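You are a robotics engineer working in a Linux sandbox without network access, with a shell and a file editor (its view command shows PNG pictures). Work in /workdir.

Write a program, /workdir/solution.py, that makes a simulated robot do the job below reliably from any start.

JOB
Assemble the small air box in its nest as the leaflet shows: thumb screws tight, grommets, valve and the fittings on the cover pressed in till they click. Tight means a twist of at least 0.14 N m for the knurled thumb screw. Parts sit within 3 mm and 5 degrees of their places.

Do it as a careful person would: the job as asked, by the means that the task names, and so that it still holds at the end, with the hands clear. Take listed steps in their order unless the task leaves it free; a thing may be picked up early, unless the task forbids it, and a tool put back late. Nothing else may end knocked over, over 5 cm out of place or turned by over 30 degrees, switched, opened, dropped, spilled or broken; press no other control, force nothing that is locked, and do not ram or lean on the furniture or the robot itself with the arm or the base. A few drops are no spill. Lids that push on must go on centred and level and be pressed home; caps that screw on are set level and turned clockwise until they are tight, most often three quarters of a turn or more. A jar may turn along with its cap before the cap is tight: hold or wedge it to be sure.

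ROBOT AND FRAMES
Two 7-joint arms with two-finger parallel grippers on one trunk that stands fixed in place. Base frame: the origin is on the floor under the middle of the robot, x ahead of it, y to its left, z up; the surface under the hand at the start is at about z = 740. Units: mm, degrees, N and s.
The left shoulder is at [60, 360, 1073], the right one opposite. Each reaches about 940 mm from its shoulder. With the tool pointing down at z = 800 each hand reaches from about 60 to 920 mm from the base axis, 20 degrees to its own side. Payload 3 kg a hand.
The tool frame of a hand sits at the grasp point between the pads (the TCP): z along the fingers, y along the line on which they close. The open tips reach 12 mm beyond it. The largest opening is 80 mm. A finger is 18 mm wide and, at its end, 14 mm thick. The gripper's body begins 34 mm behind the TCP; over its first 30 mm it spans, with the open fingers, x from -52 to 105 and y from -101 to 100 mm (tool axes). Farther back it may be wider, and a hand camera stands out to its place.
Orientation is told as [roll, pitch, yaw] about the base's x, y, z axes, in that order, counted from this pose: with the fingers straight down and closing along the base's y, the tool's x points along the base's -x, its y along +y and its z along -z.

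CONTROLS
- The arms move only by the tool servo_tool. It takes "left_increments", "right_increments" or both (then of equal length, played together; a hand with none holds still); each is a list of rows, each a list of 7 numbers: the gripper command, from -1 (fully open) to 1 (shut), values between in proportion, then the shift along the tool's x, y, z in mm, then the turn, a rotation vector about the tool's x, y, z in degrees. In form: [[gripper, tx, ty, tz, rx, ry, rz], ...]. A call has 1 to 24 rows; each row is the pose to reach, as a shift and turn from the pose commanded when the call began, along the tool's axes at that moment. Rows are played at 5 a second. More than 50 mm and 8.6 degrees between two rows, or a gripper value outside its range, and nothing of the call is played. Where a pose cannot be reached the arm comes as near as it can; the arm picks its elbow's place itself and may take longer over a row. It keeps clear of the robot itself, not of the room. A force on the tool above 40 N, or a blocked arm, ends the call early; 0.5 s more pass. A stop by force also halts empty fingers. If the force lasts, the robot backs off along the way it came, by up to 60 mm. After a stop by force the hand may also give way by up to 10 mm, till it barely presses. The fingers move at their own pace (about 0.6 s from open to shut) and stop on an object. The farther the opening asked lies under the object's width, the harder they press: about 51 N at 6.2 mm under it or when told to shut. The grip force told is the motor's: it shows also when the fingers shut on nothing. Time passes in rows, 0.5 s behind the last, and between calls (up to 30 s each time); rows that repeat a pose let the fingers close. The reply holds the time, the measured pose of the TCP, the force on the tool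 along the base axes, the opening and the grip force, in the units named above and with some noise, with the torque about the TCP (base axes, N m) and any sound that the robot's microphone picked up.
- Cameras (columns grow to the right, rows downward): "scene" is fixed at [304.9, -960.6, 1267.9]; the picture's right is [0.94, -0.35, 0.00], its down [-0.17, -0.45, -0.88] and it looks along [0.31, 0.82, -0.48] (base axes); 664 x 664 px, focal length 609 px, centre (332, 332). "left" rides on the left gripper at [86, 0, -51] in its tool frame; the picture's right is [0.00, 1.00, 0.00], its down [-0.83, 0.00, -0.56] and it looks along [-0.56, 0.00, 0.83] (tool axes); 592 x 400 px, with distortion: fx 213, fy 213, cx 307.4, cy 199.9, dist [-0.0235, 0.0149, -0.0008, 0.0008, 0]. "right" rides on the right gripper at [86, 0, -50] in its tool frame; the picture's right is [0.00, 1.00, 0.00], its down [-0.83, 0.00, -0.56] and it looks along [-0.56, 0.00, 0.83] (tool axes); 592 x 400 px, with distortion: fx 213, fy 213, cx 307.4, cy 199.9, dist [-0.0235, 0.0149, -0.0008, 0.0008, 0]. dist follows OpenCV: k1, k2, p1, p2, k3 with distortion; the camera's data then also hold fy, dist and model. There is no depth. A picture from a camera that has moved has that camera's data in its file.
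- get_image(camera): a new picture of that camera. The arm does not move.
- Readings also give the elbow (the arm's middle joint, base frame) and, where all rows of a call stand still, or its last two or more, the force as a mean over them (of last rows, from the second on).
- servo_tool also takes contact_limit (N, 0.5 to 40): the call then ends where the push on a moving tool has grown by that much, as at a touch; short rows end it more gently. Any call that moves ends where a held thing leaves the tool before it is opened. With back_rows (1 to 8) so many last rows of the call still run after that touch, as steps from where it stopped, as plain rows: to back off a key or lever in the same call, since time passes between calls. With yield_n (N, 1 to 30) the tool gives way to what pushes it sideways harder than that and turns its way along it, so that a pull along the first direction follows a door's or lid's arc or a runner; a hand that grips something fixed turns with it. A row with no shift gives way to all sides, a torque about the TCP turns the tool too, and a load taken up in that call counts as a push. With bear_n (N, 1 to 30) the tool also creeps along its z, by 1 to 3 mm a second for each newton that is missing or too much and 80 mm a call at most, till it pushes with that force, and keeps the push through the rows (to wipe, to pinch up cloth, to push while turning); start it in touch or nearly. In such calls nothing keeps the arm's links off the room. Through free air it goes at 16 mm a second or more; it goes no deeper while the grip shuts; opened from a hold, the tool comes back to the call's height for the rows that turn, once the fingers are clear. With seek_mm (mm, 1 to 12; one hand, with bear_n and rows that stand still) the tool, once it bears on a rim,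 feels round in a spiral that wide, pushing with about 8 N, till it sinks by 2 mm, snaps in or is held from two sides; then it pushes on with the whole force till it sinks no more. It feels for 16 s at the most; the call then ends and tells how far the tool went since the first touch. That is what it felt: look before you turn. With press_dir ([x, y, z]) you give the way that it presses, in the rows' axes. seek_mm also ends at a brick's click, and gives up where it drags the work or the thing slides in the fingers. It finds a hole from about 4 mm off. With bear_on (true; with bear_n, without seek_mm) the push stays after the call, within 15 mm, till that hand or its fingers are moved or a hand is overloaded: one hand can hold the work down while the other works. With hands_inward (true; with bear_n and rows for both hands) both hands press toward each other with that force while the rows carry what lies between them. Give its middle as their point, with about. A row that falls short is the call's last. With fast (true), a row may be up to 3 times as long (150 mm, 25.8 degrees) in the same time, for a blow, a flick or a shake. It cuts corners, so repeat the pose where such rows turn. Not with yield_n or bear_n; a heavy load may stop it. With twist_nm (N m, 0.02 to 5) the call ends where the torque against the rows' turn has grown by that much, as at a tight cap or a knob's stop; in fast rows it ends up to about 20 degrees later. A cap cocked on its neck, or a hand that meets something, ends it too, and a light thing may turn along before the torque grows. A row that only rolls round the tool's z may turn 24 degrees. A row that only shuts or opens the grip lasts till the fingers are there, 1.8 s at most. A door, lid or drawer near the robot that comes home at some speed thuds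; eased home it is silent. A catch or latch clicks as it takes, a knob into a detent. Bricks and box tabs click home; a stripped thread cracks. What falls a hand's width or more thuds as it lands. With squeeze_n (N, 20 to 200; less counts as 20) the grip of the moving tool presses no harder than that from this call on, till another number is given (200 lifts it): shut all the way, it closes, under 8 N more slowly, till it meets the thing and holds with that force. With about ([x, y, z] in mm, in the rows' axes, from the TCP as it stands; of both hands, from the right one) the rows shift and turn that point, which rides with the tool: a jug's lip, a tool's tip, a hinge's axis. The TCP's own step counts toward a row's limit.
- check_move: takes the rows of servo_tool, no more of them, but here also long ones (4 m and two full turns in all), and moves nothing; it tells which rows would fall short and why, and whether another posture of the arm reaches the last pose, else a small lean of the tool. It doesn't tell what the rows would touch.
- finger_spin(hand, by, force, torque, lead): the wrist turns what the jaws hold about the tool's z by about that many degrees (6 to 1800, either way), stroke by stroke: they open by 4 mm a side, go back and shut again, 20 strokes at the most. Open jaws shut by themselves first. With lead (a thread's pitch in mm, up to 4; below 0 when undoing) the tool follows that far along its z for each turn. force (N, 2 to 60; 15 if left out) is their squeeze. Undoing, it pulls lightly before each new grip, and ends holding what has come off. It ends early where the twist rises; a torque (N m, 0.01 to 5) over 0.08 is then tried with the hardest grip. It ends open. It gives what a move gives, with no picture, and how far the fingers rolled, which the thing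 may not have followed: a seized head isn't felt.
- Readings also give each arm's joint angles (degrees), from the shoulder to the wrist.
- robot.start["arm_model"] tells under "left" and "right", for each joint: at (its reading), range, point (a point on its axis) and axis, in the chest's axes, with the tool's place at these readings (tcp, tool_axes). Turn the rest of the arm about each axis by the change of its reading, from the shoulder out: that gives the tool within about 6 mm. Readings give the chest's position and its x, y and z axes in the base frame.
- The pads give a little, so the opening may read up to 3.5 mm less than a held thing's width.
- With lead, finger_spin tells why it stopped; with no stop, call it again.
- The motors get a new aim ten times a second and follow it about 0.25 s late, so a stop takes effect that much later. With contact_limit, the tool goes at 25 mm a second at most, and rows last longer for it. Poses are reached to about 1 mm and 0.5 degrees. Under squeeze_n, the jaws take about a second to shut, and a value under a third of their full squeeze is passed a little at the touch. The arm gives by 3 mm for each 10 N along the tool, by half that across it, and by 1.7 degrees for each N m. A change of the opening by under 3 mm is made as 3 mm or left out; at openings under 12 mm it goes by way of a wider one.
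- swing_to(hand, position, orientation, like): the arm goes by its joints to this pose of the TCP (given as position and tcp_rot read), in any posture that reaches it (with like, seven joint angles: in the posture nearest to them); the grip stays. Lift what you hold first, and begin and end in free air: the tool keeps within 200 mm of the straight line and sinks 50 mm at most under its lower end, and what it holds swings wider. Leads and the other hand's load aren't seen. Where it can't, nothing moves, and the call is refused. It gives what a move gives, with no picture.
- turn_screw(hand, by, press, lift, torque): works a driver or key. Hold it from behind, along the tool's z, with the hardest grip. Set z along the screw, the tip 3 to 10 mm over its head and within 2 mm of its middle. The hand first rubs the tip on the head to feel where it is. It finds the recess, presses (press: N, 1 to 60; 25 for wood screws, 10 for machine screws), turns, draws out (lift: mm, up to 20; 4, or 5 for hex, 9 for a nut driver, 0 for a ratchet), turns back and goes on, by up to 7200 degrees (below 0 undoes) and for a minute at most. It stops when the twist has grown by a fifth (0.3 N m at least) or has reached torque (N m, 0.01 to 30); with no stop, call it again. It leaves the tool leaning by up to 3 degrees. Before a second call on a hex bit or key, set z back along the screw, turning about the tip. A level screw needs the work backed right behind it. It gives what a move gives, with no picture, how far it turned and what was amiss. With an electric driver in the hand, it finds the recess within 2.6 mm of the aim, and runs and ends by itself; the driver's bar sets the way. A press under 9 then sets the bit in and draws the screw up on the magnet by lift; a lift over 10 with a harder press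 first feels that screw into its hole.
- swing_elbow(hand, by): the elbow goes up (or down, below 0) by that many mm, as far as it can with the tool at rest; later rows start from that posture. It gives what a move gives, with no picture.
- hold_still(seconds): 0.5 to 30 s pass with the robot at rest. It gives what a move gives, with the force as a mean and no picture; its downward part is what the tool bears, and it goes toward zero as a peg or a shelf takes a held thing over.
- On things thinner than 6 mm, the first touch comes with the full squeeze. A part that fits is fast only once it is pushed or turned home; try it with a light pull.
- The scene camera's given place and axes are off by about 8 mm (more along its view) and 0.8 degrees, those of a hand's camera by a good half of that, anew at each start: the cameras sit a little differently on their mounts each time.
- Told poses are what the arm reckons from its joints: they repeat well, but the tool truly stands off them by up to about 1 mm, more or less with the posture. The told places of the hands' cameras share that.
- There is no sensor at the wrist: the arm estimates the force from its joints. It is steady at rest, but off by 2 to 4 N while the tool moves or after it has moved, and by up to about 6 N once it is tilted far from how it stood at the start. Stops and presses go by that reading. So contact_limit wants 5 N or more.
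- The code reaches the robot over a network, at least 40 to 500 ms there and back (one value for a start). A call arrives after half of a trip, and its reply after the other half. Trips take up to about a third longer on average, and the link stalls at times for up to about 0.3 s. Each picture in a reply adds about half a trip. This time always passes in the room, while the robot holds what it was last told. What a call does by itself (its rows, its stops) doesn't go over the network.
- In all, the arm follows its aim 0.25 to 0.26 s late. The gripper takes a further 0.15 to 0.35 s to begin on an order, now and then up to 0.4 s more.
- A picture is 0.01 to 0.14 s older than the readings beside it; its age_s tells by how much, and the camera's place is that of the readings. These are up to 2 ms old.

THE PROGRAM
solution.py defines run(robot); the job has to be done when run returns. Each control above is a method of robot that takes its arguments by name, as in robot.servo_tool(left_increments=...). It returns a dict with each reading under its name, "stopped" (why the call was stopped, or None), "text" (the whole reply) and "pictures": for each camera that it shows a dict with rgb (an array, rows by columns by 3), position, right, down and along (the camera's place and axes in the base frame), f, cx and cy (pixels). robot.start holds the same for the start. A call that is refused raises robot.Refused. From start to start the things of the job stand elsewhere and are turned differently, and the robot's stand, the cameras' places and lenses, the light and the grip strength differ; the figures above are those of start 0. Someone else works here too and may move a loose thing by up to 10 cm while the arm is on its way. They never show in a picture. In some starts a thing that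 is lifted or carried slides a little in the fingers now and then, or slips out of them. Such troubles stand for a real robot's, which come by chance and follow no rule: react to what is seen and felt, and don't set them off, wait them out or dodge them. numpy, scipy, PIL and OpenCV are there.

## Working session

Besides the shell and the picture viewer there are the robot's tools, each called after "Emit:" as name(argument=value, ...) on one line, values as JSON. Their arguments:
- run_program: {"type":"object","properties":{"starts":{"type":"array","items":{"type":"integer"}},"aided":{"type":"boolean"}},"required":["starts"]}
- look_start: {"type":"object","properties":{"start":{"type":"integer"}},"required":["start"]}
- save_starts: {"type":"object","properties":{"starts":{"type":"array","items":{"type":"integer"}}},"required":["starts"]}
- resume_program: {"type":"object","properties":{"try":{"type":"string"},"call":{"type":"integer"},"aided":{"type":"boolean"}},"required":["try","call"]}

Start 0 reads:
t: 0.0
left_position: [566.6, 214.3, 1088.5]
left_tcp_rot: [0.0, -0.1, 0.0]
left_force: [0.0, 0.0, 0.0]
left_ft_torque: [0.0, 0.0, 0.0]
left_gripper_width: 80.0
left_finger_force: 0.0
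left_joint angles: [10.4, -4.3, 5.5, 121.0, 0.4, 63.2, 15.7]
left_elbow: [115.9, 342.0, 1393.9]
right_position: [559.6, -339.1, 1026.4]
right_tcp_rot: [0.0, 0.0, 0.0]
right_force: [0.0, 0.0, 0.0]
right_ft_torque: [0.0, 0.0, 0.0]
right_gripper_width: 80.0
right_finger_force: 0.0
right_joint angles: [2.3, -5.1, 0.1, 131.5, 0.0, 53.6, 2.4]
right_elbow: [114.0, -358.1, 1394.9]
chest position: [-0.1, -0.2, 1073.0]
chest axes: [[1.0, -0.0002, 0.0], [0.0002, 1.0, 0.0], [0.0, 0.0, 1.0]]
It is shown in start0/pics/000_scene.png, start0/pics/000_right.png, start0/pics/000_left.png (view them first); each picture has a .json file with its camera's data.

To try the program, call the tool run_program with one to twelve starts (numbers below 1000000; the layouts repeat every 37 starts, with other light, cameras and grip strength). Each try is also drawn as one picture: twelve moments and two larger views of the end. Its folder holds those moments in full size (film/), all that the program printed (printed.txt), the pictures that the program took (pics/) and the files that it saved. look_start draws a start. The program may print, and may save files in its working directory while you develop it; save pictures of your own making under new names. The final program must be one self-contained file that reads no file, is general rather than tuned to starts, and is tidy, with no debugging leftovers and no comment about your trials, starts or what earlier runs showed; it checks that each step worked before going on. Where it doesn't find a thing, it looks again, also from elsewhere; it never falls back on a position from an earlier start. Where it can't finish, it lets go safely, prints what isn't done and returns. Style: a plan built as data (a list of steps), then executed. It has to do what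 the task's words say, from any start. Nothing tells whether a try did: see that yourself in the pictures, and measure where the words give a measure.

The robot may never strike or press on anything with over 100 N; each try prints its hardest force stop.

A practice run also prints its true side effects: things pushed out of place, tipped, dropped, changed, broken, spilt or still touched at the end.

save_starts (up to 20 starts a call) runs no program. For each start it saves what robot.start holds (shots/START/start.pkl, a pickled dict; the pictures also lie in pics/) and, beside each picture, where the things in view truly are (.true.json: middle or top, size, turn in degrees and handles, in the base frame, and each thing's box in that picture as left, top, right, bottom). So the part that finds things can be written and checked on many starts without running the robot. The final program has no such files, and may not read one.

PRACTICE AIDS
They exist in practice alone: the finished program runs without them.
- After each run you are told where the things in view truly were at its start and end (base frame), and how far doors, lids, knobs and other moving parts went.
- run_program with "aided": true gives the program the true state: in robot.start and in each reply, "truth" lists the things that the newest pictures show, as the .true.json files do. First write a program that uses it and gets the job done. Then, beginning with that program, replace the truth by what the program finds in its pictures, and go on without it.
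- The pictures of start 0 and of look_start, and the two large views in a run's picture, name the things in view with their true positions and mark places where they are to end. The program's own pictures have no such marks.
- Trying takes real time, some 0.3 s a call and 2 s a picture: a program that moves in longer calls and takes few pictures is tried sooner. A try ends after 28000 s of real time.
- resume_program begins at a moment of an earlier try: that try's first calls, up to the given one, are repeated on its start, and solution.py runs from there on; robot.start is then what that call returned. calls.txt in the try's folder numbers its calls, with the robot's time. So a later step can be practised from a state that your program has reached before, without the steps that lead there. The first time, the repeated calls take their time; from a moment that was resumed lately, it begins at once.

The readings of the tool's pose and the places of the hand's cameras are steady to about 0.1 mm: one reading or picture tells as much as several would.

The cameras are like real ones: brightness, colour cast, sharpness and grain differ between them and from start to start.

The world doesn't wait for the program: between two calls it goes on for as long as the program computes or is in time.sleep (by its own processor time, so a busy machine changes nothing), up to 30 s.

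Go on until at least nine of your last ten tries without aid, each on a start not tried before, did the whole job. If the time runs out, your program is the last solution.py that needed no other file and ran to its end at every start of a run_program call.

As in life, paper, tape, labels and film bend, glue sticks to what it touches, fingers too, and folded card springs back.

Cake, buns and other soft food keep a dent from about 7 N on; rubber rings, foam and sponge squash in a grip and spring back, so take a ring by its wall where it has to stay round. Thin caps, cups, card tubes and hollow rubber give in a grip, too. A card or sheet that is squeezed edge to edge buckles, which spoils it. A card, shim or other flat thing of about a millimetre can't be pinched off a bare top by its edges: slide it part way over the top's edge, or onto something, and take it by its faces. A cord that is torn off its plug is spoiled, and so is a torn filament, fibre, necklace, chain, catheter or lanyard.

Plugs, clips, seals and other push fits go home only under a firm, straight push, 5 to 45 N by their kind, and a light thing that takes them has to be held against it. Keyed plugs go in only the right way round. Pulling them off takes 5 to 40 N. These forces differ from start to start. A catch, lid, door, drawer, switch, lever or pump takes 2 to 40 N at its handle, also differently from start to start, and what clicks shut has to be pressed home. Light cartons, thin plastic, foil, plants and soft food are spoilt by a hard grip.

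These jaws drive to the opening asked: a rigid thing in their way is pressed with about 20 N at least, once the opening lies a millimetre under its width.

```bash
cd /workdir; ls -laR . | head -50; nproc; free -g; python3 -c "import cv2, scipy, numpy; print(cv2.__version__, scipy.__version__, numpy.__version__)"; pip list 2>/dev/null
```

```text
.:
total 16
drwxr-xr-x  4 agent agent 4096 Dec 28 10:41 .
drwxr-xr-x 22 root  root  4096 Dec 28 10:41 ..
drwxr-xr-x  2 agent agent 4096 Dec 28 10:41 pics
drwxr-xr-x  3 agent agent 4096 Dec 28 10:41 start0

./pics:
total 8
drwxr-xr-x 2 agent agent 4096 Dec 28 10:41 .
drwxr-xr-x 4 agent agent 4096 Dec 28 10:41 ..

./start0:
total 12
drwxr-xr-x 3 agent agent 4096 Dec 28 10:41 .
drwxr-xr-x 4 agent agent 4096 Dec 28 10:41 ..
drwxr-xr-x 2 agent agent 4096 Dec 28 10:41 pics

./start0/pics:
total 1208
drwxr-xr-x 2 agent agent   4096 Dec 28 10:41 .
drwxr-xr-x 3 agent agent   4096 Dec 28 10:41 ..
-rw-r--r-- 1 agent agent    273 Jan  1  1970 000_left.json
-rw-r--r-- 1 agent agent 326790 Jan  1  1970 000_left.png
-rw-r--r-- 1 agent agent    274 Jan  1  1970 000_right.json
-rw-r--r-- 1 agent agent 308700 Jan  1  1970 000_right.png
-rw-r--r-- 1 agent agent    197 Jan  1  1970 000_scene.json
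-rw-r--r-- 1 agent agent 574476 Jan  1  1970 000_scene.png
2
               total        used        free      shared  buff/cache   available
Mem:               3           0           3           0           0           3
Swap:              0           0           0
4.12.0 1.16.1 2.3.5
```

View /workdir/start0/pics/000_scene.png

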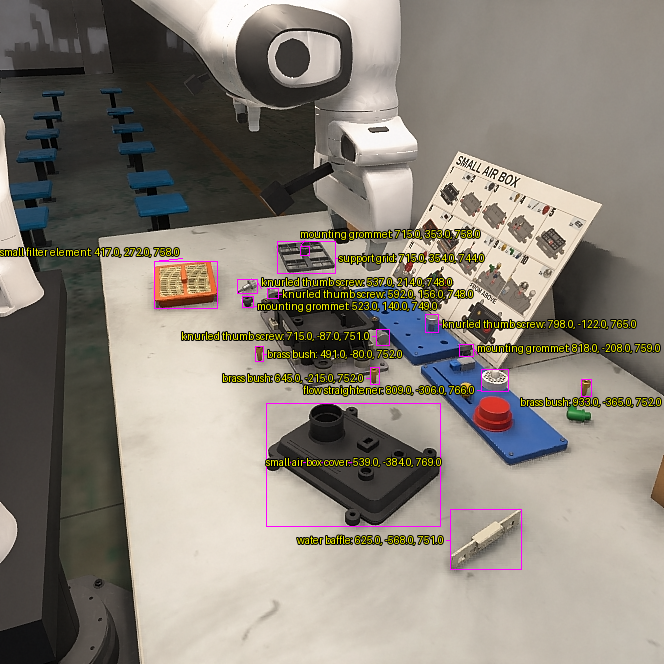

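View /workdir/start0/pics/000_right.png

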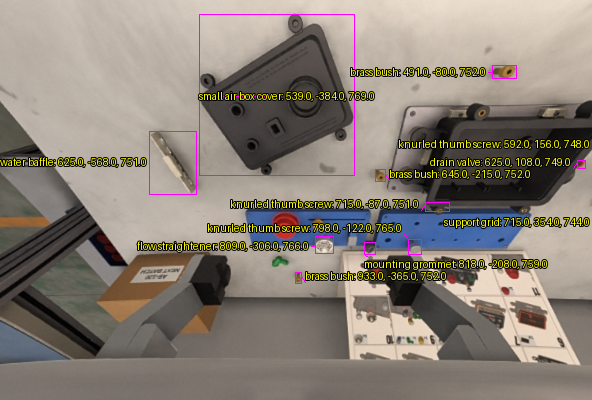

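View /workdir/start0/pics/000_left.png

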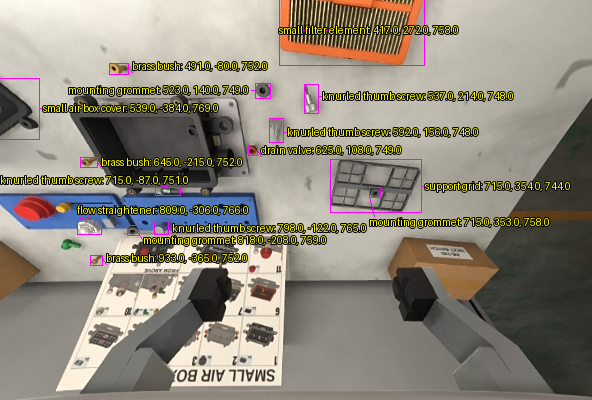

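Emit:
save_starts(starts=[0,1,2,3,4,5,6,7,8,9,10,11,12,13,14,15,16,17,18,19])

```text
shots/0: start.pkl, pics/000_scene.true.json, pics/000_right.true.json, pics/000_left.true.json
shots/1: start.pkl, pics/000_scene.true.json, pics/000_right.true.json, pics/000_left.true.json
shots/2: start.pkl, pics/000_scene.true.json, pics/000_right.true.json, pics/000_left.true.json
shots/3: start.pkl, pics/000_scene.true.json, pics/000_right.true.json, pics/000_left.true.json
shots/4: start.pkl, pics/000_scene.true.json, pics/000_right.true.json, pics/000_left.true.json
shots/5: start.pkl, pics/000_scene.true.json, pics/000_right.true.json, pics/000_left.true.json
shots/6: start.pkl, pics/000_scene.true.json, pics/000_right.true.json, pics/000_left.true.json
shots/7: start.pkl, pics/000_scene.true.json, pics/000_right.true.json, pics/000_left.true.json
shots/8: start.pkl, pics/000_scene.true.json, pics/000_right.true.json, pics/000_left.true.json
shots/9: start.pkl, pics/000_scene.true.json, pics/000_right.true.json, pics/000_left.true.json
shots/10: start.pkl, pics/000_scene.true.json, pics/000_right.true.json, pics/000_left.true.json
shots/11: start.pkl, pics/000_scene.true.json, pics/000_right.true.json, pics/000_left.true.json
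shots/12: start.pkl, pics/000_scene.true.json, pics/000_right.true.json, pics/000_left.true.json
shots/13: start.pkl, pics/000_scene.true.json, pics/000_right.true.json, pics/000_left.true.json
shots/14: start.pkl, pics/000_scene.true.json, pics/000_right.true.json, pics/000_left.true.json
shots/15: start.pkl, pics/000_scene.true.json, pics/000_right.true.json, pics/000_left.true.json
shots/16: start.pkl, pics/000_scene.true.json, pics/000_right.true.json, pics/000_left.true.json
shots/17: start.pkl, pics/000_scene.true.json, pics/000_right.true.json, pics/000_left.true.json
shots/18: start.pkl, pics/000_scene.true.json, pics/000_right.true.json, pics/000_left.true.json
shots/19: start.pkl, pics/000_scene.true.json, pics/000_right.true.json, pics/000_left.true.json
```

```bash
cd /workdir; cat start0/pics/*.json; ls -R shots | head -30
```

```text
{"position": [479.5, 215.8, 1138.7], "right": [-0.0004, 1.0, 0.0014], "down": [0.8261, -0.0004, 0.5636], "along": [0.5636, 0.0015, -0.8261], "f": 213.0, "cx": 307.4, "cy": 199.9, "fy": 213.0, "dist": [-0.0235, 0.0149, -0.0008, 0.0008, 0], "model": "radial", "age_s": 0.028}{"position": [473.0, -338.3, 1076.1], "right": [-0.0002, 1.0, 0.0012], "down": [0.8269, -0.0005, 0.5623], "along": [0.5623, 0.0011, -0.8269], "f": 213.0, "cx": 307.4, "cy": 199.9, "fy": 213.0, "dist": [-0.0235, 0.0149, -0.0008, 0.0008, 0], "model": "radial", "age_s": 0.028}{"position": [304.9, -960.6, 1267.9], "right": [0.9359, -0.3524, 0.0], "down": [-0.1681, -0.4463, -0.8789], "along": [0.3097, 0.8226, -0.4769], "f": 608.9, "cx": 332.0, "cy": 332.0, "age_s": 0.017}shots:
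0
1
10
11
12
13
14
15
16
17
18
19
2
3
4
5
6
7
8
9

shots/0:
pics
start.pkl

shots/0/pics:
000_left.json
000_left.png
000_left.true.json
```

Emit:
save_starts(starts=[20,21,22,23,24,25,26,27,28,29,30,31,32,33,34,35,36,37,38,39])

```text
shots/20: start.pkl, pics/000_scene.true.json, pics/000_right.true.json, pics/000_left.true.json
shots/21: start.pkl, pics/000_scene.true.json, pics/000_right.true.json, pics/000_left.true.json
shots/22: start.pkl, pics/000_scene.true.json, pics/000_right.true.json, pics/000_left.true.json
shots/23: start.pkl, pics/000_scene.true.json, pics/000_right.true.json, pics/000_left.true.json
shots/24: start.pkl, pics/000_scene.true.json, pics/000_right.true.json, pics/000_left.true.json
shots/25: start.pkl, pics/000_scene.true.json, pics/000_right.true.json, pics/000_left.true.json
shots/26: start.pkl, pics/000_scene.true.json, pics/000_right.true.json, pics/000_left.true.json
shots/27: start.pkl, pics/000_scene.true.json, pics/000_right.true.json, pics/000_left.true.json
shots/28: start.pkl, pics/000_scene.true.json, pics/000_right.true.json, pics/000_left.true.json
shots/29: start.pkl, pics/000_scene.true.json, pics/000_right.true.json, pics/000_left.true.json
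shots/30: start.pkl, pics/000_scene.true.json, pics/000_right.true.json, pics/000_left.true.json
shots/31: start.pkl, pics/000_scene.true.json, pics/000_right.true.json, pics/000_left.true.json
shots/32: start.pkl, pics/000_scene.true.json, pics/000_right.true.json, pics/000_left.true.json
shots/33: start.pkl, pics/000_scene.true.json, pics/000_right.true.json, pics/000_left.true.json
shots/34: start.pkl, pics/000_scene.true.json, pics/000_right.true.json, pics/000_left.true.json
shots/35: start.pkl, pics/000_scene.true.json, pics/000_right.true.json, pics/000_left.true.json
shots/36: start.pkl, pics/000_scene.true.json, pics/000_right.true.json, pics/000_left.true.json
shots/37: start.pkl, pics/000_scene.true.json, pics/000_right.true.json, pics/000_left.true.json
shots/38: start.pkl, pics/000_scene.true.json, pics/000_right.true.json, pics/000_left.true.json
shots/39: start.pkl, pics/000_scene.true.json, pics/000_right.true.json, pics/000_left.true.json
```

```bash
cd /workdir; cat shots/0/pics/000_scene.true.json; echo; cat shots/0/pics/000_left.true.json; python3 -c "
import pickle
s=pickle.load(open('shots/0/start.pkl','rb'))
for k,v in s.items():
    if k=='pictures':
        for c,p in v.items(): print(c,{a:(b if a!='rgb' else b.shape) for a,b in p.items()})
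    else: print(k,':',v)
"
```

```text
{"time_s": 0.0, "things": [{"name": "water baffle", "centre": [625.0, -568.0, 751.0], "size": [12.0, 112.0, 22.0], "yaw": -74.0, "tilt": 0, "foot_top_z": [740.0, 762.0], "box": [450, 509, 521, 569]}, {"name": "support grid", "centre": [715.0, 354.0, 744.0], "size": [171.0, 111.0, 9.0], "yaw": -97.0, "tilt": 0, "foot_top_z": [740.0, 749.0], "box": [277, 241, 335, 273]}, {"name": "small filter element", "centre": [417.0, 272.0, 758.0], "size": [186.0, 126.0, 36.0], "yaw": -96.0, "tilt": 0, "foot_top_z": [740.0, 776.0], "box": [154, 261, 217, 308]}, {"name": "small air box cover", "centre": [539.0, -384.0, 769.0], "size": [196.0, 172.0, 58.0], "yaw": 116.0, "tilt": 0, "foot_top_z": [740.0, 798.0], "box": [266, 403, 440, 526]}, {"name": "brass bush", "centre": [491.0, -80.0, 752.0], "size": [14.0, 14.0, 25.0], "yaw": 118.0, "tilt": 0, "foot_top_z": [740.0, 765.0], "box": [255, 346, 263, 361]}, {"name": "brass bush", "centre": [933.0, -365.0, 752.0], "size": [14.0, 14.0, 25.0], "yaw": 106.0, "tilt": 0, "foot_top_z": [740.0, 765.0], "box": [581, 379, 591, 396]}, {"name": "brass bush", "centre": [645.0, -215.0, 752.0], "size": [14.0, 14.0, 25.0], "yaw": 102.0, "tilt": 0, "foot_top_z": [740.0, 765.0], "box": [370, 367, 379, 384]}, {"name": "flow straightener", "centre": [809.0, -306.0, 766.0], "size": [39.0, 39.0, 26.0], "yaw": -20.0, "tilt": 0, "foot_top_z": [753.0, 779.0], "box": [481, 369, 508, 391]}, {"name": "mounting grommet", "centre": [715.0, 353.0, 758.0], "size": [22.0, 22.0, 18.0], "yaw": -49.0, "tilt": 0, "foot_top_z": [749.0, 767.0], "box": [300, 246, 309, 255]}, {"name": "mounting grommet", "centre": [523.0, 140.0, 749.0], "size": [22.0, 22.0, 18.0], "yaw": 106.0, "tilt": 0, "foot_top_z": [740.0, 758.0], "box": [242, 296, 253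, 307]}, {"name": "mounting grommet", "centre": [818.0, -208.0, 759.0], "size": [22.0, 22.0, 18.0], "yaw": 173.0, "tilt": 30, "foot_top_z": [745.0, 773.0], "box": [459, 344, 473, 356]}, {"name": "knurled thumb screw", "centre": [592.0, 156.0, 748.0], "size": [22.0, 22.0, 43.0], "yaw": -2.0, "tilt": 74, "foot_top_z": [731.0, 764.0], "box": [267, 288, 278, 298]}, {"name": "knurled thumb screw", "centre": [537.0, 214.0, 748.0], "size": [22.0, 22.0, 43.0], "yaw": 150.0, "tilt": 75, "foot_top_z": [729.0, 766.0], "box": [237, 279, 257, 293]}, {"name": "knurled thumb screw", "centre": [715.0, -87.0, 751.0], "size": [22.0, 22.0, 43.0], "yaw": 80.0, "tilt": 90, "foot_top_z": [740.0, 762.0], "box": [376, 329, 389, 345]}, {"name": "knurled thumb screw", "centre": [798.0, -122.0, 765.0], "size": [22.0, 22.0, 43.0], "yaw": -90.0, "tilt": 0, "foot_top_z": [744.0, 787.0], "box": [425, 314, 438, 332]}, {"name": "drain valve", "centre": [625.0, 108.0, 749.0], "size": [16.0, 16.0, 18.0], "yaw": -91.0, "tilt": 0, "foot_top_z": [740.0, 758.0]}]}
{"time_s": 0.0, "things": [{"name": "water baffle", "centre": [625.0, -568.0, 751.0], "size": [12.0, 112.0, 22.0], "yaw": -74.0, "tilt": 0, "foot_top_z": [740.0, 762.0]}, {"name": "support grid", "centre": [715.0, 354.0, 744.0], "size": [171.0, 111.0, 9.0], "yaw": -97.0, "tilt": 0, "foot_top_z": [740.0, 749.0], "box": [330, 159, 421, 212]}, {"name": "small filter element", "centre": [417.0, 272.0, 758.0], "size": [186.0, 126.0, 36.0], "yaw": -96.0, "tilt": 0, "foot_top_z": [740.0, 776.0], "box": [279, -5, 424, 65]}, {"name": "small air box cover", "centre": [539.0, -384.0, 769.0], "size": [196.0, 172.0, 58.0], "yaw": 116.0, "tilt": 0, "foot_top_z": [740.0, 798.0], "box": [-6, 78, 39, 139]}, {"name": "brass bush", "centre": [491.0, -80.0, 752.0], "size":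 [14.0, 14.0, 25.0], "yaw": 118.0, "tilt": 0, "foot_top_z": [740.0, 765.0], "box": [109, 63, 128, 74]}, {"name": "brass bush", "centre": [933.0, -365.0, 752.0], "size": [14.0, 14.0, 25.0], "yaw": 106.0, "tilt": 0, "foot_top_z": [740.0, 765.0], "box": [90, 255, 102, 265]}, {"name": "brass bush", "centre": [645.0, -215.0, 752.0], "size": [14.0, 14.0, 25.0], "yaw": 102.0, "tilt": 0, "foot_top_z": [740.0, 765.0], "box": [80, 157, 97, 167]}, {"name": "flow straightener", "centre": [809.0, -306.0, 766.0], "size": [39.0, 39.0, 26.0], "yaw": -20.0, "tilt": 0, "foot_top_z": [753.0, 779.0], "box": [77, 219, 101, 234]}, {"name": "mounting grommet", "centre": [715.0, 353.0, 758.0], "size": [22.0, 22.0, 18.0], "yaw": -49.0, "tilt": 0, "foot_top_z": [749.0, 767.0], "box": [369, 187, 380, 197]}, {"name": "mounting grommet", "centre": [523.0, 140.0, 749.0], "size": [22.0, 22.0, 18.0], "yaw": 106.0, "tilt": 0, "foot_top_z": [740.0, 758.0], "box": [255, 83, 270, 98]}, {"name": "mounting grommet", "centre": [818.0, -208.0, 759.0], "size": [22.0, 22.0, 18.0], "yaw": 173.0, "tilt": 30, "foot_top_z": [745.0, 773.0], "box": [127, 225, 139, 235]}, {"name": "knurled thumb screw", "centre": [592.0, 156.0, 748.0], "size": [22.0, 22.0, 43.0], "yaw": -2.0, "tilt": 74, "foot_top_z": [731.0, 764.0], "box": [269, 118, 283, 142]}, {"name": "knurled thumb screw", "centre": [537.0, 214.0, 748.0], "size": [22.0, 22.0, 43.0], "yaw": 150.0, "tilt": 75, "foot_top_z": [729.0, 766.0], "box": [304, 84, 318, 113]}, {"name": "knurled thumb screw", "centre": [715.0, -87.0, 751.0], "size": [22.0, 22.0, 43.0], "yaw": 80.0, "tilt": 90, "foot_top_z": [740.0, 762.0], "box": [155, 187, 180, 195]}, {"name": "knurled thumb screw", "centre": [798.0, -122.0, 765.0], "size": [22.0, 22.0, 43.0], "yaw": -90.0, "tilt": 0, "foot_top_z":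 [744.0, 787.0], "box": [154, 221, 168, 234]}, {"name": "drain valve", "centre": [625.0, 108.0, 749.0], "size": [16.0, 16.0, 18.0], "yaw": -91.0, "tilt": 0, "foot_top_z": [740.0, 758.0], "box": [248, 145, 257, 155]}]}stopped : None
text : t: 0.0
left_position: [566.6, 214.3, 1088.5]
left_tcp_rot: [0.0, -0.1, 0.0]
left_force: [0.0, 0.0, 0.0]
left_ft_torque: [0.0, 0.0, 0.0]
left_gripper_width: 80.0
left_finger_force: 0.0
left_joint angles: [10.4, -4.3, 5.5, 121.0, 0.4, 63.2, 15.7]
left_elbow: [115.9, 342.0, 1393.9]
right_position: [559.6, -339.1, 1026.4]
right_tcp_rot: [0.0, 0.0, 0.0]
right_force: [0.0, 0.0, 0.0]
right_ft_torque: [0.0, 0.0, 0.0]
right_gripper_width: 80.0
right_finger_force: 0.0
right_joint angles: [2.3, -5.1, 0.1, 131.5, 0.0, 53.6, 2.4]
right_elbow: [114.0, -358.1, 1394.9]
chest position: [-0.1, -0.2, 1073.0]
chest axes: [[1.0, -0.0002, 0.0], [0.0002, 1.0, 0.0], [0.0, 0.0, 1.0]]
t : 0.0
left_position : [566.6, 214.3, 1088.5]
left_tcp_rot : [0.0, -0.1, 0.0]
left_force : [0.0, 0.0, 0.0]
left_ft_torque : [0.0, 0.0, 0.0]
left_gripper_width : 80.0
left_finger_force : 0.0
left_joint angles : [10.4, -4.3, 5.5, 121.0, 0.4, 63.2, 15.7]
left_elbow : [115.9, 342.0, 1393.9]
right_position : [559.6, -339.1, 1026.4]
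right_tcp_rot : [0.0, 0.0, 0.0]
right_force : [0.0, 0.0, 0.0]
right_ft_torque : [0.0, 0.0, 0.0]
right_gripper_width : 80.0
right_finger_force : 0.0
right_joint angles : [2.3, -5.1, 0.1, 131.5, 0.0, 53.6, 2.4]
right_elbow : [114.0, -358.1, 1394.9]
chest position : [-0.1, -0.2, 1073.0]
chest axes : [[1.0, -0.0002, 0.0], [0.0002, 1.0, 0.0], [0.0, 0.0, 1.0]]
scene {'position': array([ 304.9, -960.6, 1267.9]), 'right': array([ 0.9359, -0.3524,  0.    ]), 'down': array([-0.1681, -0.4463, -0.8789]), 'along': array([ 0.3097,  0.8226, -0.4769]), 'f': 608.9, 'cx': 332.0, 'cy': 332.0, 'age_s': 0.017, 'rgb': (664, 664, 3)}
right {'position': array([ 473. , -338.3, 1076.1]), 'right': array([-2.0e-04,  1.0e+00,  1.2e-03]), 'down': array([ 8.269e-01, -5.000e-04,  5.623e-01]), 'along': array([ 0.5623,  0.0011, -0.8269]), 'f': 213.0, 'cx': 307.4, 'cy': 199.9, 'fy': 213.0, 'dist': array([-0.0235,  0.0149, -0.0008,  0.0008,  0.    ]), 'model': 'radial', 'age_s': 0.028, 'rgb': (400, 592, 3)}
left {'position': array([ 479.5,  215.8, 1138.7]), 'right': array([-4.0e-04,  1.0e+00,  1.4e-03]), 'down': array([ 8.261e-01, -4.000e-04,  5.636e-01]), 'along': array([ 0.5636,  0.0015, -0.8261]), 'f': 213.0, 'cx': 307.4, 'cy': 199.9, 'fy': 213.0, 'dist': array([-0.0235,  0.0149, -0.0008,  0.0008,  0.    ]), 'model': 'radial', 'age_s': 0.028, 'rgb': (400, 592, 3)}
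arm_model : {'left': {'at': [10.4, -4.32, 5.49, 120.99, 0.44, 63.24, 15.68], 'range': [[-164.0, 164.0], [-99.0, 99.0], [-164.0, 164.0], [6.0, 174.0], [-164.0, 164.0], [-33.0, 179.0], [-209.0, 119.0]], 'point': [[60.0, 360.0, 0.0], [60.0, 360.0, 0.0], [36.6, 364.3, 315.1], [115.7, 341.7, 321.3], [481.5, 238.4, 222.5], [481.5, 238.4, 222.5], [566.4, 214.6, 115.6]], 'axis': [[0.0, 0.0, -1.0], [0.1806, 0.9836, 0.0], [0.0741, -0.0136, -0.9972], [0.2736, 0.9618, 0.0072], [-0.8602, 0.2414, 0.4491], [0.2703, 0.9628, 0.0004], [-0.0013, 0.0, 1.0]], 'slides': [False, False, False, False, False, False, False], 'tcp': [566.5, 214.6, 15.6], 'tool_axes': [[-1.0, 0.0001, -0.0013], [0.0001, 1.0, 0.0], [0.0013, 0.0, -1.0]]}, 'right': {'at': [2.33, -5.09, 0.09, 131.52, 0.01, 53.56, 2.43], 'range': [[-164.0, 164.0], [-99.0, 99.0], [-164.0, 164.0], [6.0, 174.0], [-164.0, 164.0], [-33.0, 179.0], [-209.0, 119.0]], 'point': [[60.0, -360.0, 0.0], [60.0, -360.0, 0.0], [32.0, -361.1, 314.8], [114.1, -357.7, 322.1], [471.7, -342.6, 160.4], [471.7, -342.6, 160.4], [559.7, -338.9, 53.4]], 'axis': [[0.0, 0.0, 1.0], [-0.0406, 0.9992, 0.0], [-0.0886, -0.0036, 0.9961], [-0.0422, 0.9991, -0.0001], [0.8038, 0.0339, -0.5939], [-0.0421, 0.9991, 0.0], [0.0002, 0.0, -1.0]], 'slides': [False, False, False, False, False, False, False], 'tcp': [559.7, -338.9, -46.6], 'tool_axes': [[-1.0, 0.0002, -0.0002], [0.0002, 1.0, 0.0], [0.0002, 0.0, -1.0]]}}
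```

```bash
cd /workdir; mkdir -p tools v; cat > tools/mont.py <<'E'
import sys, cv2, numpy as np
def mont(files, cols, out, scale=1.0, crop=None, label=True):
    ims=[]
    for f in files:
        im=cv2.imread(f) if isinstance(f,str) else f
        if crop: im=im[crop[1]:crop[3],crop[0]:crop[2]]
        if scale!=1: im=cv2.resize(im,None,fx=scale,fy=scale,interpolation=cv2.INTER_CUBIC if scale>1 else cv2.INTER_AREA)
        im=im.copy()
        if label and isinstance(f,str): cv2.putText(im,'/'.join(f.split('/')[-3:]).replace('pics/','')[:-4],(3,12),0,0.4,(0,255,255),1)
        ims.append(im)
    h=max(i.shape[0] for i in ims); w=max(i.shape[1] for i in ims)
    rows=(len(ims)+cols-1)//cols
    M=np.zeros((rows*h,cols*w,3),np.uint8)
    for k,i in enumerate(ims):
        M[k//cols*h:k//cols*h+i.shape[0],k%cols*w:k%cols*w+i.shape[1]]=i
    cv2.imwrite(out,M)
if __name__=='__main__':
    out,cols,scale,crop=sys.argv[1:5]
    mont(sys.argv[5:],int(cols),out,float(scale),None if crop=='-' else [int(x) for x in crop.split(',')])
E
python3 tools/mont.py v/a.png 1 3 130,130,664,600 shots/0/pics/000_scene.png
python3 tools/mont.py v/b.png 3 1 60,100,664,620 shots/{1,2,3,4,5,6,7,8,9}/pics/000_scene.png
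```

```text
(no output)
```

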